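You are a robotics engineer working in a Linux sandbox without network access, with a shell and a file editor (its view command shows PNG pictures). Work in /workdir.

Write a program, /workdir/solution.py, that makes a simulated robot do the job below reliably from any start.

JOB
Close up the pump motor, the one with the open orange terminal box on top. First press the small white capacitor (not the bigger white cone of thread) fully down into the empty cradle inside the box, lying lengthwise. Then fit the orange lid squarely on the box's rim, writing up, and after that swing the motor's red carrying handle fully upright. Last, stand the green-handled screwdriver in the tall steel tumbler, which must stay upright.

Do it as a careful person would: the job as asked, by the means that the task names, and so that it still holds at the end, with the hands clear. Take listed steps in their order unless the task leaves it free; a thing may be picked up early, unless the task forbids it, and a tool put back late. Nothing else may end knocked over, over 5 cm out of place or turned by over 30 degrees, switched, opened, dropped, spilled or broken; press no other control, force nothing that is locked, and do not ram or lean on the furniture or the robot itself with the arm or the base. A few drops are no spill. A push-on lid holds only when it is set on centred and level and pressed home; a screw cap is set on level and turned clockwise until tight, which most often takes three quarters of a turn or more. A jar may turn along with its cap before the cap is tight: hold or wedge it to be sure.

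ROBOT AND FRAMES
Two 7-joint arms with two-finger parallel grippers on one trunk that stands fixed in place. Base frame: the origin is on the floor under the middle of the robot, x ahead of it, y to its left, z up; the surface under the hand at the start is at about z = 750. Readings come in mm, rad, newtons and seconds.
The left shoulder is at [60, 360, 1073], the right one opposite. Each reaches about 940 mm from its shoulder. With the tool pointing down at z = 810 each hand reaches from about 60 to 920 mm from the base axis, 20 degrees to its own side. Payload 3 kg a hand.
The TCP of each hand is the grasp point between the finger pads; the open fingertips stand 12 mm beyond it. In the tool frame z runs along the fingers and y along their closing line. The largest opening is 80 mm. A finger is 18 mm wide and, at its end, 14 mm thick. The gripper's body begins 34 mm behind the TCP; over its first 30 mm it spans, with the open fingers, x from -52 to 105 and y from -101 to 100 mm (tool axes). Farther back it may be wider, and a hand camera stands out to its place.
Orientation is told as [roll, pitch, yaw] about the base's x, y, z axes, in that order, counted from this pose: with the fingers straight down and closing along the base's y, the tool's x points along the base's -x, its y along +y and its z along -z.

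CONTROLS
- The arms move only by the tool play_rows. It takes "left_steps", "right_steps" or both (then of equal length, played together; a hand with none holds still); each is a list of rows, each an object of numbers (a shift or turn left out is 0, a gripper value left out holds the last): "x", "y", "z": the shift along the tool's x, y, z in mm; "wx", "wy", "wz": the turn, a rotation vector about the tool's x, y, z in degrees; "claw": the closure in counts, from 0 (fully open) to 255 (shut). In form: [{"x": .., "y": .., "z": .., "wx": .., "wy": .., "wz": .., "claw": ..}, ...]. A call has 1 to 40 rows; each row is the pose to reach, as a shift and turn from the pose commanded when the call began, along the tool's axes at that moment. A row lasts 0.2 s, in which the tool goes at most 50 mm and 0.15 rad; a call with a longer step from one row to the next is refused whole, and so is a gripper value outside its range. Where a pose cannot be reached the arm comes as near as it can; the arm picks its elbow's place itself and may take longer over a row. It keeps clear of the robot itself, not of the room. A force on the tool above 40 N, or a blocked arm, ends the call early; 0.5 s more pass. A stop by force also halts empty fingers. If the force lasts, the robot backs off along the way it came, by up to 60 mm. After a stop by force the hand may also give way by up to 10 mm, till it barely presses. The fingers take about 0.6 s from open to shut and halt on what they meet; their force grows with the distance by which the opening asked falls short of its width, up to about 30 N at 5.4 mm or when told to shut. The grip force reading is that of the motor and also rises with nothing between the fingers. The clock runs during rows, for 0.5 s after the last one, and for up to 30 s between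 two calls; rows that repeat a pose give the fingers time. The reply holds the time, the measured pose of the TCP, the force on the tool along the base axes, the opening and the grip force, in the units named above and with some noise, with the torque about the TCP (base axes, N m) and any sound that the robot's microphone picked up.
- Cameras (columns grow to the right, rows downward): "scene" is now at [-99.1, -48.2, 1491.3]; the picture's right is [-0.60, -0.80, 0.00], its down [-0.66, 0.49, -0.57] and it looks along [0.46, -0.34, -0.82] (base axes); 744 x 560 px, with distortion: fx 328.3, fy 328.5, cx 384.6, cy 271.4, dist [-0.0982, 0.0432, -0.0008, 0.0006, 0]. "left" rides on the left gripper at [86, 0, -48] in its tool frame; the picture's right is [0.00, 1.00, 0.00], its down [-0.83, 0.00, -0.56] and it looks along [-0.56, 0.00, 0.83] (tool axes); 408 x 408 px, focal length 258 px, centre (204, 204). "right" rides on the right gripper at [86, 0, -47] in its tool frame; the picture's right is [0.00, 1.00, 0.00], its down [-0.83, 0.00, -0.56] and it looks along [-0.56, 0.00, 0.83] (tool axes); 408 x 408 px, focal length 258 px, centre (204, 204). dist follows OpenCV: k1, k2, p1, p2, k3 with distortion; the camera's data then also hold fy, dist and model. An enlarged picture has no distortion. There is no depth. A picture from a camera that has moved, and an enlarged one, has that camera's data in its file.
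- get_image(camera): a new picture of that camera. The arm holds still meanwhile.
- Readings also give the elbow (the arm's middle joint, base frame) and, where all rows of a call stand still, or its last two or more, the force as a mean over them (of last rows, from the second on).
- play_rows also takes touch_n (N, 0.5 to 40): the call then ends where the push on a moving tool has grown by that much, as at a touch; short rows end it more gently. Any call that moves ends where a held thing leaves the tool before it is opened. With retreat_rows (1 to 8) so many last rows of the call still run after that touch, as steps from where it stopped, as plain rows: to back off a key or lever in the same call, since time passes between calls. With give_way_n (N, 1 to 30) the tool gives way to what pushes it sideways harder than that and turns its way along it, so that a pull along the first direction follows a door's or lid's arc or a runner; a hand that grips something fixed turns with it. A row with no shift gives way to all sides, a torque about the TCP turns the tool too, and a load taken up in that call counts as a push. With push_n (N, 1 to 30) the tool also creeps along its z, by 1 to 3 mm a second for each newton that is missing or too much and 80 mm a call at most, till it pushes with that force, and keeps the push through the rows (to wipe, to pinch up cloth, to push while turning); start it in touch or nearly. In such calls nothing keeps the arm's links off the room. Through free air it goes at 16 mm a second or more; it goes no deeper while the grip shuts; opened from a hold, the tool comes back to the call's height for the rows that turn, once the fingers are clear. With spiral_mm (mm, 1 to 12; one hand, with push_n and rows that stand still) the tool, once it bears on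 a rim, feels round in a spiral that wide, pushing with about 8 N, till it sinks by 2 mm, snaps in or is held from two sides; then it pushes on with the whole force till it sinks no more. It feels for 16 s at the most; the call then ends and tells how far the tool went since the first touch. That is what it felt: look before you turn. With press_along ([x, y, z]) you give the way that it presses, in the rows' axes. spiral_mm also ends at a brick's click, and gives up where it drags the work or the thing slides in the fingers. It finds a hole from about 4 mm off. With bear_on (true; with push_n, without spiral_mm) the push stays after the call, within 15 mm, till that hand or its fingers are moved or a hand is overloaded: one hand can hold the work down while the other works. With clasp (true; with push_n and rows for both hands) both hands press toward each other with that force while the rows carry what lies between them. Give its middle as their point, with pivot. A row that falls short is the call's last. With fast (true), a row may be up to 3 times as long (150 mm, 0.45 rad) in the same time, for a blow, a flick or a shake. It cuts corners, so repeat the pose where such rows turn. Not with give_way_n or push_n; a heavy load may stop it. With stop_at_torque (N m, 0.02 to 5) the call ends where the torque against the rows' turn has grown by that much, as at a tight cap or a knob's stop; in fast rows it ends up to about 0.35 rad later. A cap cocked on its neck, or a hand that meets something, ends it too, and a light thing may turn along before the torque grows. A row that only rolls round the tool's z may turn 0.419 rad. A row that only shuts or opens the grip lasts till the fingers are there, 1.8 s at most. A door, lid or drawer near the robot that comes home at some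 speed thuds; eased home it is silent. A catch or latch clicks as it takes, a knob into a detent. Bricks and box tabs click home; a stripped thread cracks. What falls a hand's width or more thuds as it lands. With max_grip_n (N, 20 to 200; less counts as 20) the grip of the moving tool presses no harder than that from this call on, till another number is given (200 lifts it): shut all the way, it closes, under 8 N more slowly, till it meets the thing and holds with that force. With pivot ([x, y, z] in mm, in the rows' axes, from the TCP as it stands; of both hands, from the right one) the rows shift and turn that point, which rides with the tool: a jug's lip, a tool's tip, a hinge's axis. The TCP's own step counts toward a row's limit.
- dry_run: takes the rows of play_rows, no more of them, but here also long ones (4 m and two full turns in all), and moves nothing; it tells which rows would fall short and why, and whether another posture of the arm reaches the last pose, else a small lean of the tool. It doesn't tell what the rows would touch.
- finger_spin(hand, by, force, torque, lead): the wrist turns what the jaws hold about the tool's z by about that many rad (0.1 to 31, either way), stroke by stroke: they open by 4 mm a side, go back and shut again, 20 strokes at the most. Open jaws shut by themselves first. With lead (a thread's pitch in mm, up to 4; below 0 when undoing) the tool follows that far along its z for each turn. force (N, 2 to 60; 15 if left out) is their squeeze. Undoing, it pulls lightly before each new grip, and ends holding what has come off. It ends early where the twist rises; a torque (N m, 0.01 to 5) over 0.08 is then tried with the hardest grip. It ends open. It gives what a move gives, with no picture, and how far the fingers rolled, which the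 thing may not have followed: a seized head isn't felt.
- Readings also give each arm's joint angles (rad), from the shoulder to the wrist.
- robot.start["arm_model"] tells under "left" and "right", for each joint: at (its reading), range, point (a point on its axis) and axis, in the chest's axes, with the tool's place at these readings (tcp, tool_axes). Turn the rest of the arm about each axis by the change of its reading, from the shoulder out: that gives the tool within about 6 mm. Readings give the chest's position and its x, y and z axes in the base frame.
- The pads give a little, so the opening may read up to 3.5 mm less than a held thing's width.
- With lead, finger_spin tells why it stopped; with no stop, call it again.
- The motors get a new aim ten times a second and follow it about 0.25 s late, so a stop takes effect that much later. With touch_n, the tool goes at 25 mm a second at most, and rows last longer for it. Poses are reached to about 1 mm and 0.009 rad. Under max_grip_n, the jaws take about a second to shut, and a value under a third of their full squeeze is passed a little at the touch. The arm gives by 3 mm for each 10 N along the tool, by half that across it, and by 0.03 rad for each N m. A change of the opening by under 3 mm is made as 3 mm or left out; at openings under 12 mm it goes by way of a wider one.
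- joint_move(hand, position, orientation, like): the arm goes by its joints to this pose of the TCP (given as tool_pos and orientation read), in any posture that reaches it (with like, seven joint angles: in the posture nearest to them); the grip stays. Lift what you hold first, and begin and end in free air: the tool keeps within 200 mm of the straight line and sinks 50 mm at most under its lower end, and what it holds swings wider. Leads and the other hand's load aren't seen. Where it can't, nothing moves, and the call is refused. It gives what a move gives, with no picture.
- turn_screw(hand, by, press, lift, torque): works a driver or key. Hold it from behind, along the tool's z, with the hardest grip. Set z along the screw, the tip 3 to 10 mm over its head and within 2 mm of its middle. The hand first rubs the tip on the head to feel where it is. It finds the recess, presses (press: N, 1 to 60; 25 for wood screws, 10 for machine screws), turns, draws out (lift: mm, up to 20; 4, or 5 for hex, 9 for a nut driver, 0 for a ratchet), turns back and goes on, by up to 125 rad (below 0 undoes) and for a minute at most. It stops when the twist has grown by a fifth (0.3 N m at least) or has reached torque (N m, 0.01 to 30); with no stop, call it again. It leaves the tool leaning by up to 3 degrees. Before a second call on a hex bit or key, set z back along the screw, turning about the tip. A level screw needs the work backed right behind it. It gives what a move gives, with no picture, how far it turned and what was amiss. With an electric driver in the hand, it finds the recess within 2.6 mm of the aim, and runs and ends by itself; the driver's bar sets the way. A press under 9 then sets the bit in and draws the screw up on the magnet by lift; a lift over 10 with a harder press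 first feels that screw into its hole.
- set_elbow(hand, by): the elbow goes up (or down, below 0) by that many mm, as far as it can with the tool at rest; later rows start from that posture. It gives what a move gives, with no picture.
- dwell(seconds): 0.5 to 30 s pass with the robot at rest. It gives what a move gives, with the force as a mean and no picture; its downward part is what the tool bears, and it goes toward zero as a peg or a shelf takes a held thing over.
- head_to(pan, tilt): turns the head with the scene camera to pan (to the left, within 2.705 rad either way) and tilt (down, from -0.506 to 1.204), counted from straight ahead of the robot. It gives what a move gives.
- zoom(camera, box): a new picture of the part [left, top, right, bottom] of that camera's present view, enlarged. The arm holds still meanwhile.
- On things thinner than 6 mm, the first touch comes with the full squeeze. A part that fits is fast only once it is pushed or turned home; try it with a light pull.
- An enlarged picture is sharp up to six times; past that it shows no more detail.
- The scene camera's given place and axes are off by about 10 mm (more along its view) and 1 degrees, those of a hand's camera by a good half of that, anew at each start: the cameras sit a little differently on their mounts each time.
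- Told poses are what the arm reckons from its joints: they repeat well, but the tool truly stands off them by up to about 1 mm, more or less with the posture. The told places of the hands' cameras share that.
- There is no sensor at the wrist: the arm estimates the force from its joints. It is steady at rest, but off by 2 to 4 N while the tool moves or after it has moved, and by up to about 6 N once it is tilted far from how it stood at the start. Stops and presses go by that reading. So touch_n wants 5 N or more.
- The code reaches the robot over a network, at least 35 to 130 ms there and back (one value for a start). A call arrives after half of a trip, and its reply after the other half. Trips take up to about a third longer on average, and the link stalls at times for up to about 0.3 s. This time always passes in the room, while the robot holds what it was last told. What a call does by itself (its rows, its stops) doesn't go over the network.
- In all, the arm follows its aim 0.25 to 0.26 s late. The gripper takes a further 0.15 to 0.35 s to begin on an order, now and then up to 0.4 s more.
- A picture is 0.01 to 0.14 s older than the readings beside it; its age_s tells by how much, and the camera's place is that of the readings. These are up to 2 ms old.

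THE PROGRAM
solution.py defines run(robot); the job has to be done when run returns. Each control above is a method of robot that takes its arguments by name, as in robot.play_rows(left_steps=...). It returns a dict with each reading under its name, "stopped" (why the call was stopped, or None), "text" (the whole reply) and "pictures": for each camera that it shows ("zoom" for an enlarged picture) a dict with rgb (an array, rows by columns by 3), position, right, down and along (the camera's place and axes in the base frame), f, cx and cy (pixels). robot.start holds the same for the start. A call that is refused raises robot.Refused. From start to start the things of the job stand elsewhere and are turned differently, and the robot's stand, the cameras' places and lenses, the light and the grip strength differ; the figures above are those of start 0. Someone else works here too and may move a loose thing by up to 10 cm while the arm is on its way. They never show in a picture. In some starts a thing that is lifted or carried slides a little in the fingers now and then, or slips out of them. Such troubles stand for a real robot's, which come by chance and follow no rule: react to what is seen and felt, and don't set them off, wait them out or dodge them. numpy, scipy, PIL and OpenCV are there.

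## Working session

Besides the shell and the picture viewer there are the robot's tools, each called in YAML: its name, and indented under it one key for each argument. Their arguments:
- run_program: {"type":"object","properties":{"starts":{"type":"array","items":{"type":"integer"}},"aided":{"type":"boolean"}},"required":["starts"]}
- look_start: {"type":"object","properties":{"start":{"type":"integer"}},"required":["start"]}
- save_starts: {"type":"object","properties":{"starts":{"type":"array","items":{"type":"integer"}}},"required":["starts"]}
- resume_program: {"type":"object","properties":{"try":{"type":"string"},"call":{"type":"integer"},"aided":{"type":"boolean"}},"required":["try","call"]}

Start 0 reads:
time: 0.0
left_tool_pos: [484.6, 3.9, 1125.6]
left_orientation: [0.002, 0.0, -0.001]
left_force: [0.0, 0.0, 0.0]
left_ft_torque: [0.0, 0.0, 0.0]
left_opening: 79.9
left_grip_force: 0.0
left_joint angles: [0.609, -0.014, 0.087, 1.943, 0.0, 1.215, 0.696]
left_elbow: [118.9, 310.1, 1390.0]
right_tool_pos: [445.6, -438.2, 1103.2]
right_orientation: [0.0, 0.0, -0.002]
right_force: [0.0, 0.0, 0.0]
right_ft_torque: [0.0, 0.0, 0.0]
right_opening: 79.9
right_grip_force: 0.1
right_joint angles: [-0.222, -0.499, 0.019, 2.487, 0.01, 1.155, -0.208]
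right_elbow: [-16.9, -341.0, 1390.2]
chest position: [-0.0, 0.0, 1073.1]
chest axes: [[1.0, 0.0, 0.0], [0.0, 1.0, 0.0], [0.0, 0.0, 1.0]]
head pan, tilt: [-0.637, 0.96]
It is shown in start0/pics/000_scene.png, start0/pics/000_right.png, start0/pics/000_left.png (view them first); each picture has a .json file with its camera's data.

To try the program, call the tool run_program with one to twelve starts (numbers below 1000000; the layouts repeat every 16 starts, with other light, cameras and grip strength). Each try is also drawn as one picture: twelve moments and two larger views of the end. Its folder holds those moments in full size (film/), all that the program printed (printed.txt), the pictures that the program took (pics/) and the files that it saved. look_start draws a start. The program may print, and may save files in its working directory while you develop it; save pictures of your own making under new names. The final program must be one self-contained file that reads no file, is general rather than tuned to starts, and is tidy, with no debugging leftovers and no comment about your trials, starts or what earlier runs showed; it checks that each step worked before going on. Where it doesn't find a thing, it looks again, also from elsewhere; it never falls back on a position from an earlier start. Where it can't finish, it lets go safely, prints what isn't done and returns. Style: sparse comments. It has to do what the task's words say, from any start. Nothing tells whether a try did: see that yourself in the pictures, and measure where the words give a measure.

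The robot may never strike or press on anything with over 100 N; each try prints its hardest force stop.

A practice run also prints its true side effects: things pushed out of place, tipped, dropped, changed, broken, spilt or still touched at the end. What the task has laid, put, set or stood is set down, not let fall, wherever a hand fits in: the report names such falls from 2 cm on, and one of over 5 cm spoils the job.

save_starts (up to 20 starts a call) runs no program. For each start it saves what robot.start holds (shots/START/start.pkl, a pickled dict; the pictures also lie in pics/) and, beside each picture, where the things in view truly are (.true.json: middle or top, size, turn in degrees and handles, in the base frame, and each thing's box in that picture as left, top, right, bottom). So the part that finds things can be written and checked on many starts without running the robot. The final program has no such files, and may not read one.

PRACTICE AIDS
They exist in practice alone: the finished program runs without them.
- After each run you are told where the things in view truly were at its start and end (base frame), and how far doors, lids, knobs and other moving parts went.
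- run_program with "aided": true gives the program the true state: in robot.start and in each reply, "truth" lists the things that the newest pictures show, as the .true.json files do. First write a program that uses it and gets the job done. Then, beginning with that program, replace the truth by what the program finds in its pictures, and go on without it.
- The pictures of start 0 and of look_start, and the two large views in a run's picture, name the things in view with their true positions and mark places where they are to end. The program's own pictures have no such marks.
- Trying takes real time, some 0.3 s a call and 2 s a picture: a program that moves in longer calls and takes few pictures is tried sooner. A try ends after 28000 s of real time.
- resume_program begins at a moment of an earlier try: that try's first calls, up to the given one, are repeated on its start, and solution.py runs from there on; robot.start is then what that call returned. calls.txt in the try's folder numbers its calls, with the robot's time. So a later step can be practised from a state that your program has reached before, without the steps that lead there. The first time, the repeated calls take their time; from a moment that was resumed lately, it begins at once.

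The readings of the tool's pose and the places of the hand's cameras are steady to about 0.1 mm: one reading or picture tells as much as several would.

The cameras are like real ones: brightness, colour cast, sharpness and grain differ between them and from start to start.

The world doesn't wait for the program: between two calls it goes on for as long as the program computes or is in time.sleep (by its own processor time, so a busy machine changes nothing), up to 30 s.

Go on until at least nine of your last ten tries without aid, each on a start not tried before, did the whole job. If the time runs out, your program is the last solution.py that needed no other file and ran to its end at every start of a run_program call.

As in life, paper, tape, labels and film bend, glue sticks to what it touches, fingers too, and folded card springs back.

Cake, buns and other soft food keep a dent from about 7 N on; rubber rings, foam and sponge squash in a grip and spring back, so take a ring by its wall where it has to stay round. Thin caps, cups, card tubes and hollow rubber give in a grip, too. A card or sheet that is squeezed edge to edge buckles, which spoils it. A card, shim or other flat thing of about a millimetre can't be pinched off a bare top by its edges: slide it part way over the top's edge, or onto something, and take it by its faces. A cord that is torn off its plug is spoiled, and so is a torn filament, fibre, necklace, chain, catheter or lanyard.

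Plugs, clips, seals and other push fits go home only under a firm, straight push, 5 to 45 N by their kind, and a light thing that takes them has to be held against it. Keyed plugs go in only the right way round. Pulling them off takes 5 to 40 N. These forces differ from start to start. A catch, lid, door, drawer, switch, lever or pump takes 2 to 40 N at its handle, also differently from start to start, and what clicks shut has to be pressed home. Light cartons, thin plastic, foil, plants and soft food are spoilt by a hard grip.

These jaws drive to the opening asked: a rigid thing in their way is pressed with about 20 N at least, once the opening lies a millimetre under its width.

```bash
cd /workdir && ls -laR . | head -50 && cat start0/pics/*.json; nproc; free -g; python3 -c "import cv2, scipy, numpy; print(cv2.__version__, scipy.__version__, numpy.__version__)"; pip list 2>/dev/null
```

```text
.:
total 16
drwxr-xr-x  4 agent agent 4096 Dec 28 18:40 .
drwxr-xr-x 22 root  root  4096 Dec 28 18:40 ..
drwxr-xr-x  2 agent agent 4096 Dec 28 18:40 pics
drwxr-xr-x  3 agent agent 4096 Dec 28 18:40 start0

./pics:
total 8
drwxr-xr-x 2 agent agent 4096 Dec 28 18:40 .
drwxr-xr-x 4 agent agent 4096 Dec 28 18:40 ..

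./start0:
total 12
drwxr-xr-x 3 agent agent 4096 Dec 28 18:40 .
drwxr-xr-x 4 agent agent 4096 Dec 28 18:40 ..
drwxr-xr-x 2 agent agent 4096 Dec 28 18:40 pics

./start0/pics:
total 1204
drwxr-xr-x 2 agent agent   4096 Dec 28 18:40 .
drwxr-xr-x 3 agent agent   4096 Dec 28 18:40 ..
-rw-r--r-- 1 agent agent    191 Jan  1  1970 000_left.json
-rw-r--r-- 1 agent agent 267919 Jan  1  1970 000_left.png
-rw-r--r-- 1 agent agent    193 Jan  1  1970 000_right.json
-rw-r--r-- 1 agent agent 269713 Jan  1  1970 000_right.png
-rw-r--r-- 1 agent agent    276 Jan  1  1970 000_scene.json
-rw-r--r-- 1 agent agent 668487 Jan  1  1970 000_scene.png
{"position": [399.6, 3.0, 1173.6], "right": [0.0004, 1.0, 0.0011], "down": [0.8269, -0.0009, 0.5623], "along": [0.5623, 0.0007, -0.8269], "f": 258.3, "cx": 204.0, "cy": 204.0, "age_s": 0.015}{"position": [360.1, -438.5, 1151.0], "right": [0.0006, 1.0, 0.0001], "down": [0.827, -0.0006, 0.5623], "along": [0.5623, -0.0003, -0.827], "f": 258.3, "cx": 204.0, "cy": 204.0, "age_s": 0.031}{"position": [-99.1, -48.2, 1491.3], "right": [-0.5955, -0.8034, 0.0], "down": [-0.6578, 0.4876, -0.5741], "along": [0.4612, -0.3419, -0.8188], "f": 328.3, "cx": 384.6, "cy": 271.4, "fy": 328.5, "dist": [-0.0982, 0.0432, -0.0008, 0.0006, 0], "model": "radial", "age_s": 0.033}2
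               total        used        free      shared  buff/cache   available
Mem:               3           0           3           0           0           3
Swap:              0           0           0
4.12.0 1.16.1 2.3.5
```

View /workdir/start0/pics/000_scene.png

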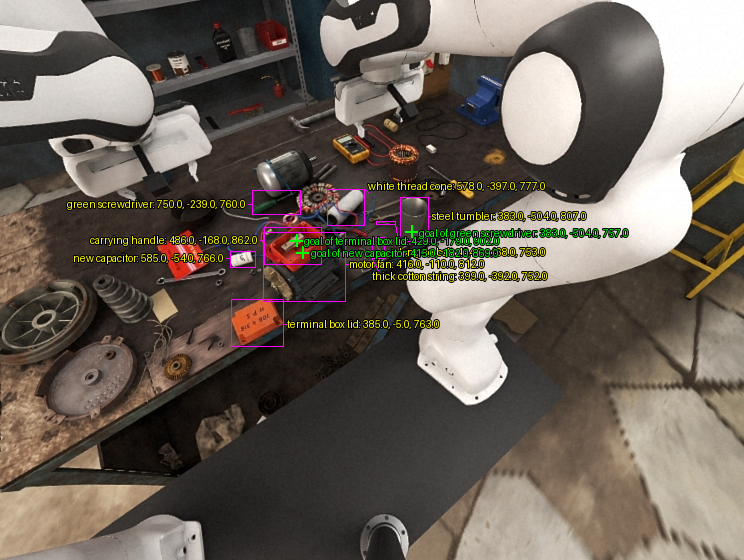

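View /workdir/start0/pics/000_right.png

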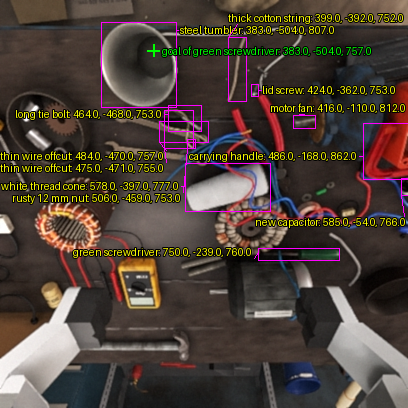

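View /workdir/start0/pics/000_left.png

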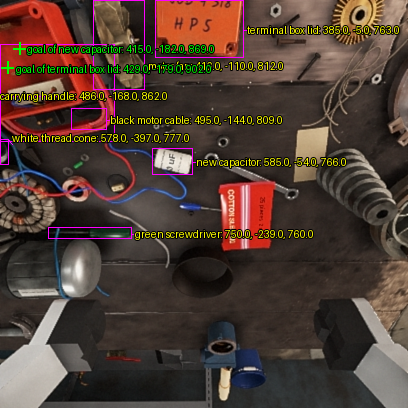

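save_starts:
  starts: [0,1,2,3,4,5,6,7,8,9,10,11,12,13,14,15]

```text
shots/0: start.pkl, pics/000_scene.true.json, pics/000_right.true.json, pics/000_left.true.json
shots/1: start.pkl, pics/000_scene.true.json, pics/000_right.true.json, pics/000_left.true.json
shots/2: start.pkl, pics/000_scene.true.json, pics/000_right.true.json, pics/000_left.true.json
shots/3: start.pkl, pics/000_scene.true.json, pics/000_right.true.json, pics/000_left.true.json
shots/4: start.pkl, pics/000_scene.true.json, pics/000_right.true.json, pics/000_left.true.json
shots/5: start.pkl, pics/000_scene.true.json, pics/000_right.true.json, pics/000_left.true.json
shots/6: start.pkl, pics/000_scene.true.json, pics/000_right.true.json, pics/000_left.true.json
shots/7: start.pkl, pics/000_scene.true.json, pics/000_right.true.json, pics/000_left.true.json
shots/8: start.pkl, pics/000_scene.true.json, pics/000_right.true.json, pics/000_left.true.json
shots/9: start.pkl, pics/000_scene.true.json, pics/000_right.true.json, pics/000_left.true.json
shots/10: start.pkl, pics/000_scene.true.json, pics/000_right.true.json, pics/000_left.true.json
shots/11: start.pkl, pics/000_scene.true.json, pics/000_right.true.json, pics/000_left.true.json
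shots/12: start.pkl, pics/000_scene.true.json, pics/000_right.true.json, pics/000_left.true.json
shots/13: start.pkl, pics/000_scene.true.json, pics/000_right.true.json, pics/000_left.true.json
shots/14: start.pkl, pics/000_scene.true.json, pics/000_right.true.json, pics/000_left.true.json
shots/15: start.pkl, pics/000_scene.true.json, pics/000_right.true.json, pics/000_left.true.json
```

```bash
cd /workdir && ls shots/0 shots/0/pics; cat shots/0/pics/000_scene.true.json; echo; python3 -c "
import pickle,pprint
d=pickle.load(open('shots/0/start.pkl','rb'))
for k,v in d.items():
    if k=='pictures':
        for c,p in v.items(): print(c,{a:(b if a!='rgb' else b.shape) for a,b in p.items()})
    else: print(k, v)
"
```

```text
shots/0:
pics
start.pkl

shots/0/pics:
000_left.json
000_left.png
000_left.true.json
000_right.json
000_right.png
000_right.true.json
000_scene.json
000_scene.png
000_scene.true.json
{"time_s": 0.0, "things": [{"name": "new capacitor", "centre": [585.0, -54.0, 766.0], "size": [64.0, 31.0, 31.0], "yaw": -105.0, "tilt": 0, "foot_top_z": [750.0, 781.0], "box": [230, 251, 255, 267]}, {"name": "capacitor cradle", "top": [415.0, -182.0, 869.0], "size": [72.0, 34.0], "yaw": -79.0}, {"name": "terminal box lid", "centre": [385.0, -5.0, 763.0], "size": [110.0, 86.0, 27.0], "yaw": -94.0, "tilt": 0, "foot_top_z": [750.0, 777.0], "box": [231, 299, 283, 346]}, {"name": "terminal box rim", "top": [429.0, -179.0, 902.0], "size": [112.0, 88.0], "yaw": -79.0}, {"name": "carrying handle", "centre": [486.0, -168.0, 862.0], "handles": [[501.0, -165.0, 856.0]], "moves": "turns", "axis": [0.19, -0.98, 0.0], "pivot": [429.0, -179.0, 883.0], "now": -110.0, "shut_open": [-110.0, 0.0], "box": [264, 227, 321, 264]}, {"name": "green screwdriver", "centre": [750.0, -239.0, 760.0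], "size": [168.0, 24.0, 21.0], "yaw": -90.0, "tilt": 0, "foot_top_z": [750.0, 771.0], "handles": [[750.0, -187.0, 760.0]], "box": [252, 190, 300, 214]}, {"name": "steel tumbler", "centre": [383.0, -504.0, 807.0], "size": [76.0, 74.0, 114.0], "yaw": 90.0, "tilt": 0, "foot_top_z": [750.0, 864.0], "box": [400, 197, 428, 241]}, {"name": "motor fan", "centre": [416.0, -110.0, 812.0], "handles": [[412.0, -93.0, 857.0]], "moves": "turns", "axis": [0.19, -0.98, 0.0], "pivot": [429.0, -179.0, 812.0], "now": 0.0, "shut_open": [0.0, 360.0], "box": [263, 232, 345, 301]}, {"name": "thin wire offcut", "centre": [484.0, -470.0, 757.0], "corners": [[500.0, -432.0, 759.0], [500.0, -432.0, 759.0], [469.0, -508.0, 755.0], [469.0, -508.0, 755.0]], "top_z": 759.0}, {"name": "thin wire offcut", "centre": [475.0, -471.0, 755.0], "corners": [[512.0, -456.0, 756.0], [512.0, -456.0, 756.0], [452.0, -479.0, 755.0], [456.0, -499.0, 752.0]], "top_z": 757.0}, {"name": "black motor cable", "centre": [495.0, -144.0, 809.0], "corners": [[533.0, -162.0, 754.0], [471.0, -140.0, 882.0], [471.0, -140.0, 882.0], [533.0, -162.0, 754.0]], "top_z": 882.0}, {"name": "long tie bolt", "centre": [464.0, -468.0, 753.0], "size": [60.0, 8.0, 7.0], "yaw": -126.0, "tilt": 1, "foot_top_z": [749.0, 757.0], "box": [376, 221, 395, 224]}, {"name": "white thread cone", "centre": [578.0, -397.0, 777.0], "size": [137.0, 54.0, 55.0], "yaw": -69.0, "tilt": 13, "foot_top_z": [744.0, 810.0], "box": [327, 189, 364, 225]}, {"name": "rusty 12 mm nut", "centre": [506.0, -459.0, 753.0], "size": [14.0, 12.0, 6.0], "yaw": -21.0, "tilt": 0, "foot_top_z": [750.0, 756.0]}, {"name": "thick cotton string", "centre": [399.0, -392.0, 752.0], "corners": [[439.0, -401.0, 752.0], [360.0, -383.0, 752.0], [360.0, -383.0, 752.0], [439.0, -401.0, 752.0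]], "top_z": 752.0, "box": [372, 237, 384, 258]}, {"name": "lid screw", "centre": [424.0, -362.0, 753.0], "size": [9.0, 9.0, 16.0], "yaw": -68.0, "tilt": 78, "foot_top_z": [746.0, 760.0]}]}
stopped None
text time: 0.0
left_tool_pos: [484.6, 3.9, 1125.6]
left_orientation: [0.002, 0.0, -0.001]
left_force: [0.0, 0.0, 0.0]
left_ft_torque: [0.0, 0.0, 0.0]
left_opening: 79.9
left_grip_force: 0.0
left_joint angles: [0.609, -0.014, 0.087, 1.943, 0.0, 1.215, 0.696]
left_elbow: [118.9, 310.1, 1390.0]
right_tool_pos: [445.6, -438.2, 1103.2]
right_orientation: [0.0, 0.0, -0.002]
right_force: [0.0, 0.0, 0.0]
right_ft_torque: [0.0, 0.0, 0.0]
right_opening: 79.9
right_grip_force: 0.1
right_joint angles: [-0.222, -0.499, 0.019, 2.487, 0.01, 1.155, -0.208]
right_elbow: [-16.9, -341.0, 1390.2]
chest position: [-0.0, 0.0, 1073.1]
chest axes: [[1.0, 0.0, 0.0], [0.0, 1.0, 0.0], [0.0, 0.0, 1.0]]
head pan, tilt: [-0.637, 0.96]
time 0.0
left_tool_pos [484.6, 3.9, 1125.6]
left_orientation [0.002, 0.0, -0.001]
left_force [0.0, 0.0, 0.0]
left_ft_torque [0.0, 0.0, 0.0]
left_opening 79.9
left_grip_force 0.0
left_joint angles [0.609, -0.014, 0.087, 1.943, 0.0, 1.215, 0.696]
left_elbow [118.9, 310.1, 1390.0]
right_tool_pos [445.6, -438.2, 1103.2]
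right_orientation [0.0, 0.0, -0.002]
right_force [0.0, 0.0, 0.0]
right_ft_torque [0.0, 0.0, 0.0]
right_opening 79.9
right_grip_force 0.1
right_joint angles [-0.222, -0.499, 0.019, 2.487, 0.01, 1.155, -0.208]
right_elbow [-16.9, -341.0, 1390.2]
chest position [-0.0, 0.0, 1073.1]
chest axes [[1.0, 0.0, 0.0], [0.0, 1.0, 0.0], [0.0, 0.0, 1.0]]
head pan, tilt [-0.637, 0.96]
scene {'position': array([ -99.1,  -48.2, 1491.3]), 'right': array([-0.5955, -0.8034,  0.    ]), 'down': array([-0.6578,  0.4876, -0.5741]), 'along': array([ 0.4612, -0.3419, -0.8188]), 'f': 328.3, 'cx': 384.6, 'cy': 271.4, 'fy': 328.5, 'dist': array([-0.0982,  0.0432, -0.0008,  0.0006,  0.    ]), 'model': 'radial', 'age_s': 0.033, 'rgb': (560, 744, 3)}
right {'position': array([ 360.1, -438.5, 1151. ]), 'right': array([6.e-04, 1.e+00, 1.e-04]), 'down': array([ 8.270e-01, -6.000e-04,  5.623e-01]), 'along': array([ 5.623e-01, -3.000e-04, -8.270e-01]), 'f': 258.3, 'cx': 204.0, 'cy': 204.0, 'age_s': 0.031, 'rgb': (408, 408, 3)}
left {'position': array([ 399.6,    3. , 1173.6]), 'right': array([4.0e-04, 1.0e+00, 1.1e-03]), 'down': array([ 0.8269, -0.0009,  0.5623]), 'along': array([ 5.623e-01,  7.000e-04, -8.269e-01]), 'f': 258.3, 'cx': 204.0, 'cy': 204.0, 'age_s': 0.015, 'rgb': (408, 408, 3)}
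arm_model {'left': {'at': [0.60982, -0.01449, 0.08779, 1.94308, 0.0007, 1.2144, 0.69639], 'range': [[-2.86234, 2.86234], [-1.72788, 1.72788], [-2.86234, 2.86234], [0.10472, 3.03687], [-2.86234, 2.86234], [-0.57596, 3.12414], [-3.64774, 2.07694]], 'point': [[60.0, 360.0, 0.0], [60.0, 360.0, 0.0], [56.2, 362.6, 316.0], [119.5, 309.6, 317.2], [417.3, 60.1, 259.9], [417.3, 60.1, 259.9], [484.7, 3.8, 152.8]], 'axis': [[0.0, 0.0, -1.0], [0.5727, 0.8198, 0.0], [0.0119, -0.0083, -0.9999], [0.6423, 0.7664, 0.0013], [-0.7182, 0.6013, 0.3503], [0.6421, 0.7666, 0.0006], [0.0007, -0.0014, 1.0]], 'slides': [False, False, False, False, False, False, False], 'tcp': [484.6, 3.9, 52.8], 'tool_axes': [[-1.0, 0.0009, 0.0007], [0.0009, 1.0, 0.0014], [-0.0007, 0.0014, -1.0]]}, 'right': {'at': [-0.22218, -0.49969, 0.01955, 2.48657, 0.01047, 1.15541, -0.20822], 'range': [[-2.86234, 2.86234], [-1.72788, 1.72788], [-2.86234, 2.86234], [0.10472, 3.03687], [-2.86234, 2.86234], [-0.57596, 3.12414], [-3.64774, 2.07694]], 'point': [[60.0, -360.0, 0.0], [60.0, -360.0, 0.0], [-87.7, -326.6, 277.4], [-16.7, -341.0, 316.9], [359.6, -420.0, 237.1], [359.6, -420.0, 237.1], [445.7, -438.3, 130.1]], 'axis': [[0.0, 0.0, 1.0], [0.2203, 0.9754, 0.0], [-0.4675, 0.1056, 0.8777], [0.2035, 0.979, -0.0094], [0.8947, -0.1899, -0.4042], [0.2077, 0.9782, 0.0003], [-0.0006, 0.0004, -1.0]], 'slides': [False, False, False, False, False, False, False], 'tcp': [445.6, -438.2, 30.1], 'tool_axes': [[-1.0, 0.001, 0.0006], [0.001, 1.0, 0.0004], [-0.0006, 0.0004, -1.0]]}}
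```

View /workdir/shots/0/pics/000_scene.png

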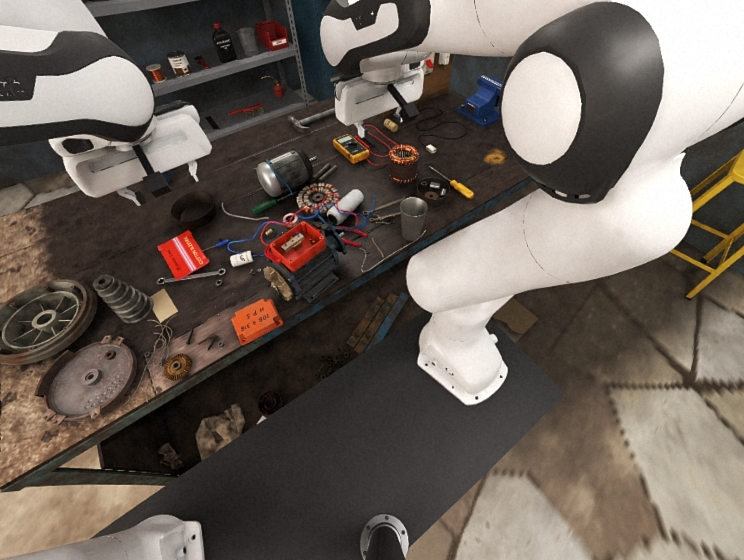

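```bash
cd /workdir && cat > tab.py <<'E'
import json,pickle,sys
names=['new capacitor','capacitor cradle','terminal box lid','terminal box rim','carrying handle','green screwdriver','steel tumbler','white thread cone','motor fan']
allnames=set()
T={}
for s in range(16):
    th={}
    for c in ['scene','left','right']:
        for t in json.load(open(f'shots/{s}/pics/000_{c}.true.json'))['things']:
            th.setdefault(t['name'],t); allnames.add(t['name'])
    T[s]=th
for n in names:
    print(n)
    for s in range(16):
        t=T[s].get(n)
        print('  ',s,{k:v for k,v in t.items() if k not in('name','box','moves')} if t else None)
print(allnames)
for s in range(16):
    d=pickle.load(open(f'shots/{s}/start.pkl','rb'))
    print(s,d['left_tool_pos'],d['right_tool_pos'],d['head pan, tilt'],d['chest position'],d['pictures']['scene']['position'],d['pictures']['scene']['f'],d['pictures']['left']['f'],d['pictures']['right']['f'])
E
python3 tab.py
python3 -c "
from PIL import Image
for k in range(4):
    M=Image.new('RGB',(1488,1120))
    for i in range(4):
        M.paste(Image.open(f'shots/{4*k+i}/pics/000_scene.png'),((i%2)*744,(i//2)*560))
    M.save(f'pics/m{k}.png')
"
```

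```text
new capacitor
   0 {'centre': [585.0, -54.0, 766.0], 'size': [64.0, 31.0, 31.0], 'yaw': -105.0, 'tilt': 0, 'foot_top_z': [750.0, 781.0]}
   1 {'centre': [616.0, 421.0, 766.0], 'size': [64.0, 31.0, 31.0], 'yaw': -144.0, 'tilt': 0, 'foot_top_z': [750.0, 781.0]}
   2 {'centre': [700.0, 168.0, 766.0], 'size': [64.0, 31.0, 31.0], 'yaw': -90.0, 'tilt': 0, 'foot_top_z': [750.0, 781.0]}
   3 {'centre': [568.0, 174.0, 766.0], 'size': [64.0, 31.0, 31.0], 'yaw': 21.0, 'tilt': 0, 'foot_top_z': [750.0, 781.0]}
   4 {'centre': [600.0, -32.0, 766.0], 'size': [64.0, 31.0, 31.0], 'yaw': -90.0, 'tilt': 0, 'foot_top_z': [750.0, 781.0]}
   5 {'centre': [700.0, 268.0, 766.0], 'size': [64.0, 31.0, 31.0], 'yaw': -90.0, 'tilt': 0, 'foot_top_z': [750.0, 781.0]}
   6 {'centre': [700.0, 268.0, 766.0], 'size': [64.0, 31.0, 31.0], 'yaw': -90.0, 'tilt': 0, 'foot_top_z': [750.0, 781.0]}
   7 {'centre': [608.0, -53.0, 766.0], 'size': [64.0, 31.0, 31.0], 'yaw': 87.0, 'tilt': 81, 'foot_top_z': [748.0, 784.0]}
   8 {'centre': [700.0, 68.0, 766.0], 'size': [64.0, 31.0, 31.0], 'yaw': -90.0, 'tilt': 0, 'foot_top_z': [750.0, 781.0]}
   9 {'centre': [700.0, 268.0, 766.0], 'size': [64.0, 31.0, 31.0], 'yaw': -90.0, 'tilt': 0, 'foot_top_z': [750.0, 781.0]}
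   10 {'centre': [650.0, 18.0, 766.0], 'size': [64.0, 31.0, 31.0], 'yaw': -90.0, 'tilt': 0, 'foot_top_z': [750.0, 781.0]}
   11 {'centre': [750.0, 18.0, 766.0], 'size': [64.0, 31.0, 31.0], 'yaw': -90.0, 'tilt': 0, 'foot_top_z': [750.0, 781.0]}
   12 {'centre': [650.0, 18.0, 766.0], 'size': [64.0, 31.0, 31.0], 'yaw': -90.0, 'tilt': 0, 'foot_top_z': [750.0, 781.0]}
   13 {'centre': [481.0, 64.0, 766.0], 'size': [64.0, 31.0, 31.0], 'yaw': 1.0, 'tilt': 0, 'foot_top_z': [750.0, 781.0]}
   14 {'centre': [700.0, 168.0, 766.0], 'size': [64.0, 31.0, 31.0], 'yaw': -90.0, 'tilt': 0, 'foot_top_z': [750.0, 781.0]}
   15 {'centre': [650.0, 18.0, 766.0], 'size': [64.0, 31.0, 31.0], 'yaw': -90.0, 'tilt': 0, 'foot_top_z': [750.0, 781.0]}
capacitor cradle
   0 {'top': [415.0, -182.0, 869.0], 'size': [72.0, 34.0], 'yaw': -79.0}
   1 {'top': [515.0, 118.0, 869.0], 'size': [72.0, 34.0], 'yaw': -79.0}
   2 {'top': [515.0, 18.0, 869.0], 'size': [72.0, 34.0], 'yaw': -79.0}
   3 {'top': [465.0, -132.0, 869.0], 'size': [72.0, 34.0], 'yaw': -79.0}
   4 {'top': [415.0, -182.0, 869.0], 'size': [72.0, 34.0], 'yaw': -79.0}
   5 {'top': [515.0, 118.0, 869.0], 'size': [72.0, 34.0], 'yaw': -79.0}
   6 {'top': [515.0, 118.0, 869.0], 'size': [72.0, 34.0], 'yaw': -79.0}
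   7 {'top': [465.0, -182.0, 869.0], 'size': [72.0, 34.0], 'yaw': -79.0}
   8 {'top': [515.0, -82.0, 869.0], 'size': [72.0, 34.0], 'yaw': -79.0}
   9 {'top': [515.0, 118.0, 869.0], 'size': [72.0, 34.0], 'yaw': -79.0}
   10 {'top': [465.0, -132.0, 869.0], 'size': [72.0, 34.0], 'yaw': -79.0}
   11 {'top': [565.0, -132.0, 869.0], 'size': [72.0, 34.0], 'yaw': -79.0}
   12 {'top': [465.0, -132.0, 869.0], 'size': [72.0, 34.0], 'yaw': -79.0}
   13 {'top': [415.0, -182.0, 869.0], 'size': [72.0, 34.0], 'yaw': -79.0}
   14 {'top': [515.0, 18.0, 869.0], 'size': [72.0, 34.0], 'yaw': -79.0}
   15 {'top': [465.0, -132.0, 869.0], 'size': [72.0, 34.0], 'yaw': -79.0}
terminal box lid
   0 {'centre': [385.0, -5.0, 763.0], 'size': [110.0, 86.0, 27.0], 'yaw': -94.0, 'tilt': 0, 'foot_top_z': [750.0, 777.0]}
   1 {'centre': [510.0, 307.0, 763.0], 'size': [110.0, 86.0, 27.0], 'yaw': -33.0, 'tilt': 0, 'foot_top_z': [750.0, 777.0]}
   2 {'centre': [496.0, 191.0, 763.0], 'size': [110.0, 86.0, 27.0], 'yaw': -4.0, 'tilt': 0, 'foot_top_z': [750.0, 777.0]}
   3 {'centre': [482.0, 22.0, 763.0], 'size': [110.0, 86.0, 27.0], 'yaw': 3.0, 'tilt': 0, 'foot_top_z': [750.0, 777.0]}
   4 {'centre': [428.0, 7.0, 763.0], 'size': [110.0, 86.0, 27.0], 'yaw': -91.0, 'tilt': 0, 'foot_top_z': [750.0, 777.0]}
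   5 {'centre': [510.0, 295.0, 763.0], 'size': [110.0, 86.0, 27.0], 'yaw': 141.0, 'tilt': 0, 'foot_top_z': [750.0, 777.0]}
   6 {'centre': [537.0, 296.0, 763.0], 'size': [110.0, 86.0, 27.0], 'yaw': 49.0, 'tilt': 0, 'foot_top_z': [750.0, 777.0]}
   7 {'centre': [484.0, 4.0, 763.0], 'size': [110.0, 86.0, 27.0], 'yaw': -173.0, 'tilt': 0, 'foot_top_z': [750.0, 777.0]}
   8 {'centre': [502.0, 69.0, 763.0], 'size': [110.0, 86.0, 27.0], 'yaw': -176.0, 'tilt': 0, 'foot_top_z': [750.0, 777.0]}
   9 {'centre': [512.0, 309.0, 763.0], 'size': [110.0, 86.0, 27.0], 'yaw': -83.0, 'tilt': 0, 'foot_top_z': [750.0, 777.0]}
   10 {'centre': [485.0, 49.0, 763.0], 'size': [110.0, 86.0, 27.0], 'yaw': -92.0, 'tilt': 0, 'foot_top_z': [750.0, 777.0]}
   11 {'centre': [545.0, 28.0, 763.0], 'size': [110.0, 86.0, 27.0], 'yaw': 14.0, 'tilt': 0, 'foot_top_z': [750.0, 777.0]}
   12 {'centre': [500.0, 65.0, 763.0], 'size': [110.0, 86.0, 27.0], 'yaw': -90.0, 'tilt': 0, 'foot_top_z': [750.0, 777.0]}
   13 {'centre': [438.0, -16.0, 763.0], 'size': [110.0, 86.0, 27.0], 'yaw': 170.0, 'tilt': 0, 'foot_top_z': [750.0, 777.0]}
   14 {'centre': [547.0, 198.0, 763.0], 'size': [110.0, 86.0, 27.0], 'yaw': 111.0, 'tilt': 0, 'foot_top_z': [750.0, 777.0]}
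   15 {'centre': [467.0, 34.0, 763.0], 'size': [110.0, 86.0, 27.0], 'yaw': 94.0, 'tilt': 0, 'foot_top_z': [750.0, 777.0]}
terminal box rim
   0 {'top': [429.0, -179.0, 902.0], 'size': [112.0, 88.0], 'yaw': -79.0}
   1 {'top': [529.0, 121.0, 902.0], 'size': [112.0, 88.0], 'yaw': -79.0}
   2 {'top': [529.0, 21.0, 902.0], 'size': [112.0, 88.0], 'yaw': -79.0}
   3 {'top': [479.0, -129.0, 902.0], 'size': [112.0, 88.0], 'yaw': -79.0}
   4 {'top': [429.0, -179.0, 902.0], 'size': [112.0, 88.0], 'yaw': -79.0}
   5 {'top': [529.0, 121.0, 902.0], 'size': [112.0, 88.0], 'yaw': -79.0}
   6 {'top': [529.0, 121.0, 902.0], 'size': [112.0, 88.0], 'yaw': -79.0}
   7 {'top': [479.0, -179.0, 902.0], 'size': [112.0, 88.0], 'yaw': -79.0}
   8 {'top': [529.0, -79.0, 902.0], 'size': [112.0, 88.0], 'yaw': -79.0}
   9 {'top': [529.0, 121.0, 902.0], 'size': [112.0, 88.0], 'yaw': -79.0}
   10 {'top': [479.0, -129.0, 902.0], 'size': [112.0, 88.0], 'yaw': -79.0}
   11 {'top': [579.0, -129.0, 902.0], 'size': [112.0, 88.0], 'yaw': -79.0}
   12 {'top': [479.0, -129.0, 902.0], 'size': [112.0, 88.0], 'yaw': -79.0}
   13 {'top': [429.0, -179.0, 902.0], 'size': [112.0, 88.0], 'yaw': -79.0}
   14 {'top': [529.0, 21.0, 902.0], 'size': [112.0, 88.0], 'yaw': -79.0}
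   15 {'top': [479.0, -129.0, 902.0], 'size': [112.0, 88.0], 'yaw': -79.0}
carrying handle
   0 {'centre': [486.0, -168.0, 862.0], 'handles': [[501.0, -165.0, 856.0]], 'axis': [0.19, -0.98, 0.0], 'pivot': [429.0, -179.0, 883.0], 'now': -110.0, 'shut_open': [-110.0, 0.0]}
   1 {'centre': [586.0, 132.0, 862.0], 'handles': [[601.0, 135.0, 856.0]], 'axis': [0.19, -0.98, 0.0], 'pivot': [529.0, 121.0, 883.0], 'now': -110.0, 'shut_open': [-110.0, 0.0]}
   2 {'centre': [586.0, 32.0, 862.0], 'handles': [[601.0, 35.0, 856.0]], 'axis': [0.19, -0.98, 0.0], 'pivot': [529.0, 21.0, 883.0], 'now': -110.0, 'shut_open': [-110.0, 0.0]}
   3 {'centre': [536.0, -118.0, 862.0], 'handles': [[551.0, -115.0, 856.0]], 'axis': [0.19, -0.98, 0.0], 'pivot': [479.0, -129.0, 883.0], 'now': -110.0, 'shut_open': [-110.0, 0.0]}
   4 {'centre': [486.0, -168.0, 862.0], 'handles': [[501.0, -165.0, 856.0]], 'axis': [0.19, -0.98, 0.0], 'pivot': [429.0, -179.0, 883.0], 'now': -110.0, 'shut_open': [-110.0, 0.0]}
   5 {'centre': [586.0, 132.0, 862.0], 'handles': [[601.0, 135.0, 856.0]], 'axis': [0.19, -0.98, 0.0], 'pivot': [529.0, 121.0, 883.0], 'now': -110.0, 'shut_open': [-110.0, 0.0]}
   6 {'centre': [586.0, 132.0, 862.0], 'handles': [[601.0, 135.0, 856.0]], 'axis': [0.19, -0.98, 0.0], 'pivot': [529.0, 121.0, 883.0], 'now': -110.0, 'shut_open': [-110.0, 0.0]}
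   7 {'centre': [536.0, -168.0, 862.0], 'handles': [[551.0, -165.0, 856.0]], 'axis': [0.19, -0.98, 0.0], 'pivot': [479.0, -179.0, 883.0], 'now': -110.0, 'shut_open': [-110.0, 0.0]}
   8 {'centre': [586.0, -68.0, 862.0], 'handles': [[601.0, -65.0, 856.0]], 'axis': [0.19, -0.98, 0.0], 'pivot': [529.0, -79.0, 883.0], 'now': -110.0, 'shut_open': [-110.0, 0.0]}
   9 {'centre': [586.0, 132.0, 862.0], 'handles': [[601.0, 135.0, 856.0]], 'axis': [0.19, -0.98, 0.0], 'pivot': [529.0, 121.0, 883.0], 'now': -110.0, 'shut_open': [-110.0, 0.0]}
   10 {'centre': [536.0, -118.0, 862.0], 'handles': [[551.0, -115.0, 856.0]], 'axis': [0.19, -0.98, 0.0], 'pivot': [479.0, -129.0, 883.0], 'now': -110.0, 'shut_open': [-110.0, 0.0]}
   11 {'centre': [636.0, -118.0, 862.0], 'handles': [[651.0, -115.0, 856.0]], 'axis': [0.19, -0.98, 0.0], 'pivot': [579.0, -129.0, 883.0], 'now': -110.0, 'shut_open': [-110.0, 0.0]}
   12 {'centre': [536.0, -118.0, 862.0], 'handles': [[551.0, -115.0, 856.0]], 'axis': [0.19, -0.98, 0.0], 'pivot': [479.0, -129.0, 883.0], 'now': -110.0, 'shut_open': [-110.0, 0.0]}
   13 {'centre': [486.0, -168.0, 862.0], 'handles': [[501.0, -165.0, 856.0]], 'axis': [0.19, -0.98, 0.0], 'pivot': [429.0, -179.0, 883.0], 'now': -110.0, 'shut_open': [-110.0, 0.0]}
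   14 {'centre': [586.0, 32.0, 862.0], 'handles': [[601.0, 35.0, 856.0]], 'axis': [0.19, -0.98, 0.0], 'pivot': [529.0, 21.0, 883.0], 'now': -110.0, 'shut_open': [-110.0, 0.0]}
   15 {'centre': [536.0, -118.0, 862.0], 'handles': [[551.0, -115.0, 856.0]], 'axis': [0.19, -0.98, 0.0], 'pivot': [479.0, -129.0, 883.0], 'now': -110.0, 'shut_open': [-110.0, 0.0]}
green screwdriver
   0 {'centre': [750.0, -239.0, 760.0], 'size': [168.0, 24.0, 21.0], 'yaw': -90.0, 'tilt': 0, 'foot_top_z': [750.0, 771.0], 'handles': [[750.0, -187.0, 760.0]]}
   1 {'centre': [850.0, 61.0, 760.0], 'size': [168.0, 24.0, 21.0], 'yaw': -90.0, 'tilt': 0, 'foot_top_z': [750.0, 771.0], 'handles': [[850.0, 113.0, 760.0]]}
   2 {'centre': [850.0, -39.0, 760.0], 'size': [168.0, 24.0, 21.0], 'yaw': -90.0, 'tilt': 0, 'foot_top_z': [750.0, 771.0], 'handles': [[850.0, 13.0, 760.0]]}
   3 {'centre': [800.0, -189.0, 760.0], 'size': [168.0, 24.0, 21.0], 'yaw': -90.0, 'tilt': 0, 'foot_top_z': [750.0, 771.0], 'handles': [[800.0, -137.0, 760.0]]}
   4 {'centre': [750.0, -239.0, 760.0], 'size': [168.0, 24.0, 21.0], 'yaw': -90.0, 'tilt': 0, 'foot_top_z': [750.0, 771.0], 'handles': [[750.0, -187.0, 760.0]]}
   5 {'centre': [850.0, 61.0, 760.0], 'size': [168.0, 24.0, 21.0], 'yaw': -90.0, 'tilt': 0, 'foot_top_z': [750.0, 771.0], 'handles': [[850.0, 113.0, 760.0]]}
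   6 {'centre': [850.0, 61.0, 760.0], 'size': [168.0, 24.0, 21.0], 'yaw': -90.0, 'tilt': 0, 'foot_top_z': [750.0, 771.0], 'handles': [[850.0, 113.0, 760.0]]}
   7 {'centre': [800.0, -239.0, 760.0], 'size': [168.0, 24.0, 21.0], 'yaw': -90.0, 'tilt': 0, 'foot_top_z': [750.0, 771.0], 'handles': [[800.0, -187.0, 760.0]]}
   8 {'centre': [850.0, -139.0, 760.0], 'size': [168.0, 24.0, 21.0], 'yaw': -90.0, 'tilt': 0, 'foot_top_z': [750.0, 771.0], 'handles': [[850.0, -87.0, 760.0]]}
   9 {'centre': [850.0, 61.0, 760.0], 'size': [168.0, 24.0, 21.0], 'yaw': -90.0, 'tilt': 0, 'foot_top_z': [750.0, 771.0], 'handles': [[850.0, 113.0, 760.0]]}
   10 {'centre': [800.0, -189.0, 760.0], 'size': [168.0, 24.0, 21.0], 'yaw': -90.0, 'tilt': 0, 'foot_top_z': [750.0, 771.0], 'handles': [[800.0, -137.0, 760.0]]}
   11 {'centre': [900.0, -189.0, 760.0], 'size': [168.0, 24.0, 21.0], 'yaw': -90.0, 'tilt': 0, 'foot_top_z': [750.0, 771.0], 'handles': [[900.0, -137.0, 760.0]]}
   12 {'centre': [800.0, -189.0, 760.0], 'size': [168.0, 24.0, 21.0], 'yaw': -90.0, 'tilt': 0, 'foot_top_z': [750.0, 771.0], 'handles': [[800.0, -137.0, 760.0]]}
   13 {'centre': [750.0, -239.0, 760.0], 'size': [168.0, 24.0, 21.0], 'yaw': -90.0, 'tilt': 0, 'foot_top_z': [750.0, 771.0], 'handles': [[750.0, -187.0, 760.0]]}
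   14 {'centre': [850.0, -39.0, 760.0], 'size': [168.0, 24.0, 21.0], 'yaw': -90.0, 'tilt': 0, 'foot_top_z': [750.0, 771.0], 'handles': [[850.0, 13.0, 760.0]]}
   15 {'centre': [800.0, -189.0, 760.0], 'size': [168.0, 24.0, 21.0], 'yaw': -90.0, 'tilt': 0, 'foot_top_z': [750.0, 771.0], 'handles': [[800.0, -137.0, 760.0]]}
steel tumbler
   0 {'centre': [383.0, -504.0, 807.0], 'size': [76.0, 74.0, 114.0], 'yaw': 90.0, 'tilt': 0, 'foot_top_z': [750.0, 864.0]}
   1 {'centre': [486.0, -243.0, 808.0], 'size': [76.0, 74.0, 114.0], 'yaw': 105.0, 'tilt': 2, 'foot_top_z': [749.0, 867.0]}
   2 {'centre': [511.0, -286.0, 807.0], 'size': [76.0, 74.0, 114.0], 'yaw': -90.0, 'tilt': 0, 'foot_top_z': [750.0, 864.0]}
   3 {'centre': [461.0, -436.0, 807.0], 'size': [76.0, 74.0, 114.0], 'yaw': -90.0, 'tilt': 0, 'foot_top_z': [750.0, 864.0]}
   4 {'centre': [411.0, -486.0, 807.0], 'size': [76.0, 74.0, 114.0], 'yaw': -90.0, 'tilt': 0, 'foot_top_z': [750.0, 864.0]}
   5 {'centre': [511.0, -186.0, 807.0], 'size': [76.0, 74.0, 114.0], 'yaw': -90.0, 'tilt': 0, 'foot_top_z': [750.0, 864.0]}
   6 {'centre': [511.0, -186.0, 807.0], 'size': [76.0, 74.0, 114.0], 'yaw': -90.0, 'tilt': 0, 'foot_top_z': [750.0, 864.0]}
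   7 {'centre': [439.0, -560.0, 808.0], 'size': [76.0, 74.0, 114.0], 'yaw': -169.0, 'tilt': 2, 'foot_top_z': [749.0, 867.0]}
   8 {'centre': [486.0, -416.0, 807.0], 'size': [76.0, 74.0, 114.0], 'yaw': -84.0, 'tilt': 0, 'foot_top_z': [750.0, 864.0]}
   9 {'centre': [511.0, -186.0, 807.0], 'size': [76.0, 74.0, 114.0], 'yaw': -90.0, 'tilt': 0, 'foot_top_z': [750.0, 864.0]}
   10 {'centre': [461.0, -436.0, 807.0], 'size': [76.0, 74.0, 114.0], 'yaw': -90.0, 'tilt': 0, 'foot_top_z': [750.0, 864.0]}
   11 {'centre': [535.0, -405.0, 807.0], 'size': [76.0, 74.0, 114.0], 'yaw': 10.0, 'tilt': 0, 'foot_top_z': [750.0, 864.0]}
   12 {'centre': [431.0, -395.0, 807.0], 'size': [76.0, 74.0, 114.0], 'yaw': 176.0, 'tilt': 0, 'foot_top_z': [750.0, 864.0]}
   13 {'centre': [411.0, -485.0, 807.0], 'size': [76.0, 74.0, 114.0], 'yaw': -90.0, 'tilt': 0, 'foot_top_z': [750.0, 864.0]}
   14 {'centre': [511.0, -286.0, 807.0], 'size': [76.0, 74.0, 114.0], 'yaw': -90.0, 'tilt': 0, 'foot_top_z': [750.0, 864.0]}
   15 {'centre': [461.0, -436.0, 807.0], 'size': [76.0, 74.0, 114.0], 'yaw': -90.0, 'tilt': 0, 'foot_top_z': [750.0, 864.0]}
white thread cone
   0 {'centre': [578.0, -397.0, 777.0], 'size': [137.0, 54.0, 55.0], 'yaw': -69.0, 'tilt': 13, 'foot_top_z': [744.0, 810.0]}
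   1 {'centre': [678.0, -97.0, 777.0], 'size': [137.0, 54.0, 55.0], 'yaw': -69.0, 'tilt': 13, 'foot_top_z': [744.0, 810.0]}
   2 {'centre': [678.0, -197.0, 777.0], 'size': [137.0, 54.0, 55.0], 'yaw': -69.0, 'tilt': 13, 'foot_top_z': [744.0, 810.0]}
   3 {'centre': [628.0, -347.0, 777.0], 'size': [137.0, 54.0, 55.0], 'yaw': -69.0, 'tilt': 13, 'foot_top_z': [744.0, 810.0]}
   4 None
   5 None
   6 {'centre': [678.0, -97.0, 777.0], 'size': [137.0, 54.0, 55.0], 'yaw': -69.0, 'tilt': 13, 'foot_top_z': [744.0, 810.0]}
   7 None
   8 {'centre': [678.0, -297.0, 777.0], 'size': [137.0, 54.0, 55.0], 'yaw': -69.0, 'tilt': 13, 'foot_top_z': [744.0, 810.0]}
   9 None
   10 {'centre': [628.0, -347.0, 777.0], 'size': [137.0, 54.0, 55.0], 'yaw': -69.0, 'tilt': 13, 'foot_top_z': [744.0, 810.0]}
   11 None
   12 {'centre': [628.0, -347.0, 777.0], 'size': [137.0, 54.0, 55.0], 'yaw': -69.0, 'tilt': 13, 'foot_top_z': [744.0, 810.0]}
   13 {'centre': [578.0, -397.0, 777.0], 'size': [137.0, 54.0, 55.0], 'yaw': -69.0, 'tilt': 13, 'foot_top_z': [744.0, 810.0]}
   14 None
   15 {'centre': [628.0, -347.0, 777.0], 'size': [137.0, 54.0, 55.0], 'yaw': -69.0, 'tilt': 13, 'foot_top_z': [744.0, 810.0]}
motor fan
   0 {'centre': [416.0, -110.0, 812.0], 'handles': [[412.0, -93.0, 857.0]], 'axis': [0.19, -0.98, 0.0], 'pivot': [429.0, -179.0, 812.0], 'now': 0.0, 'shut_open': [0.0, 360.0]}
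   1 None
   2 None
   3 None
   4 {'centre': [416.0, -110.0, 812.0], 'handles': [[412.0, -93.0, 857.0]], 'axis': [0.19, -0.98, 0.0], 'pivot': [429.0, -179.0, 812.0], 'now': 0.0, 'shut_open': [0.0, 360.0]}
   5 {'centre': [516.0, 190.0, 812.0], 'handles': [[512.0, 207.0, 857.0]], 'axis': [0.19, -0.98, 0.0], 'pivot': [529.0, 121.0, 812.0], 'now': 0.0, 'shut_open': [0.0, 360.0]}
   6 None
   7 {'centre': [466.0, -110.0, 812.0], 'handles': [[462.0, -93.0, 857.0]], 'axis': [0.19, -0.98, 0.0], 'pivot': [479.0, -179.0, 812.0], 'now': 0.0, 'shut_open': [0.0, 360.0]}
   8 {'centre': [516.0, -10.0, 812.0], 'handles': [[512.0, 7.0, 857.0]], 'axis': [0.19, -0.98, 0.0], 'pivot': [529.0, -79.0, 812.0], 'now': 0.0, 'shut_open': [0.0, 360.0]}
   9 {'centre': [516.0, 190.0, 812.0], 'handles': [[512.0, 207.0, 857.0]], 'axis': [0.19, -0.98, 0.0], 'pivot': [529.0, 121.0, 812.0], 'now': 0.0, 'shut_open': [0.0, 360.0]}
   10 None
   11 None
   12 {'centre': [466.0, -60.0, 812.0], 'handles': [[462.0, -43.0, 857.0]], 'axis': [0.19, -0.98, 0.0], 'pivot': [479.0, -129.0, 812.0], 'now': 0.0, 'shut_open': [0.0, 360.0]}
   13 {'centre': [416.0, -110.0, 812.0], 'handles': [[412.0, -93.0, 857.0]], 'axis': [0.19, -0.98, 0.0], 'pivot': [429.0, -179.0, 812.0], 'now': 0.0, 'shut_open': [0.0, 360.0]}
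   14 {'centre': [516.0, 90.0, 812.0], 'handles': [[512.0, 107.0, 857.0]], 'axis': [0.19, -0.98, 0.0], 'pivot': [529.0, 21.0, 812.0], 'now': 0.0, 'shut_open': [0.0, 360.0]}
   15 None
{'rusty casing bolt', 'new capacitor', 'thick cotton string', 'pump motor', 'red motor lead', 'green screwdriver', 'steel tumbler', 'teal wire', 'rewound stator', 'black motor cable', 'capacitor cradle', 'cotton string', 'pliers handle', '13 mm steel nut', 'ceiling fan stator', 'brass impeller', 'ring spanner', '18 mm steel washer', 'casing bolt', 'thin wire offcut', 'stepped coil former', 'white thread cone', 'motor fan', 'long tie bolt', 'insulating paper scrap', 'rusty 12 mm nut', 'terminal box rim', 'lid screw', 'combination spanner', 'carrying handle', 'shaft seal', 'red pliers', 'white thread', 'terminal box lid'}
0 [484.6, 3.9, 1125.6] [445.6, -438.2, 1103.2] [-0.637, 0.96] [-0.0, 0.0, 1073.1] [ -99.1  -48.2 1491.3] 328.3 258.3 258.3
1 [425.7, 319.8, 1152.9] [530.2, -106.3, 1111.0] [0.099, 0.668] [-0.1, 0.0, 1072.9] [ -66.5    9.8 1517.4] 426.2 258.3 258.3
2 [618.1, 312.1, 1161.1] [662.5, -187.4, 1124.3] [0.033, 0.942] [-0.0, -0.1, 1073.1] [ -82.1    2.7 1492.6] 335.6 258.3 258.3
3 [501.5, 135.8, 1192.0] [504.3, -313.5, 1089.4] [-0.152, 0.97] [-0.0, 0.1, 1073.1] [ -85.   -12.1 1490.4] 336.8 258.3 258.3
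4 [581.2, 41.4, 1193.8] [410.5, -413.5, 1186.7] [-0.332, 0.806] [-0.1, -0.1, 1072.9] [ -78.2  -29.5 1504.4] 365.5 258.3 258.3
5 [540.8, 401.9, 1089.8] [597.1, -68.4, 1167.6] [0.342, 0.88] [-0.1, -0.1, 1073.1] [ -82.7   28.9 1497.9] 307.9 258.3 258.3
6 [586.1, 375.6, 1182.5] [675.0, -169.8, 1098.1] [0.293, 0.946] [-0.0, 0.1, 1072.9] [ -85.7   23.7 1492.3] 329.4 258.3 258.3
7 [584.0, 99.3, 1128.4] [419.7, -373.6, 1196.6] [-0.244, 0.874] [-0.1, -0.1, 1072.9] [ -79.9  -20.9 1498.5] 398.1 258.3 258.3
8 [538.5, 138.9, 1124.7] [580.3, -335.1, 1139.0] [-0.119, 0.775] [-0.1, -0.2, 1072.9] [ -72.1  -10.9 1507.4] 349.9 258.3 258.3
9 [484.3, 272.4, 1134.6] [519.4, -71.1, 1183.2] [0.065, 0.716] [-0.0, -0.1, 1072.9] [ -68.5    6.2 1512.9] 352.6 258.3 258.3
10 [648.2, 96.0, 1190.2] [556.7, -414.8, 1093.4] [-0.353, 0.719] [-0.0, 0.1, 1072.9] [ -74.3  -33.  1512.6] 424.5 258.3 258.3
11 [333.9, 37.0, 1153.4] [546.8, -313.1, 1154.4] [-0.476, 0.881] [-0.1, 0.0, 1073.1] [ -87.5  -39.6 1497.8] 392.3 258.3 258.3
12 [520.2, 138.8, 1144.5] [519.5, -399.7, 1151.4] [-0.058, 0.915] [-0.1, 0.1, 1073.1] [ -80.1   -4.9 1495.1] 318.0 258.3 258.3
13 [405.0, 65.5, 1102.8] [525.5, -460.1, 1106.2] [-0.572, 0.81] [-0.0, 0.1, 1073.2] [ -88.   -49.1 1504.1] 304.3 258.3 258.3
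14 [546.4, 207.9, 1123.6] [626.9, -298.1, 1184.1] [-0.08, 0.789] [-0.2, -0.0, 1073.1] [ -72.5   -7.3 1506. ] 357.2 258.3 258.3
15 [333.1, 45.7, 1136.7] [512.8, -314.9, 1099.2] [-0.464, 0.899] [0.1, -0.1, 1072.9] [ -88.   -38.1 1496.4] 321.8 258.3 258.3
```

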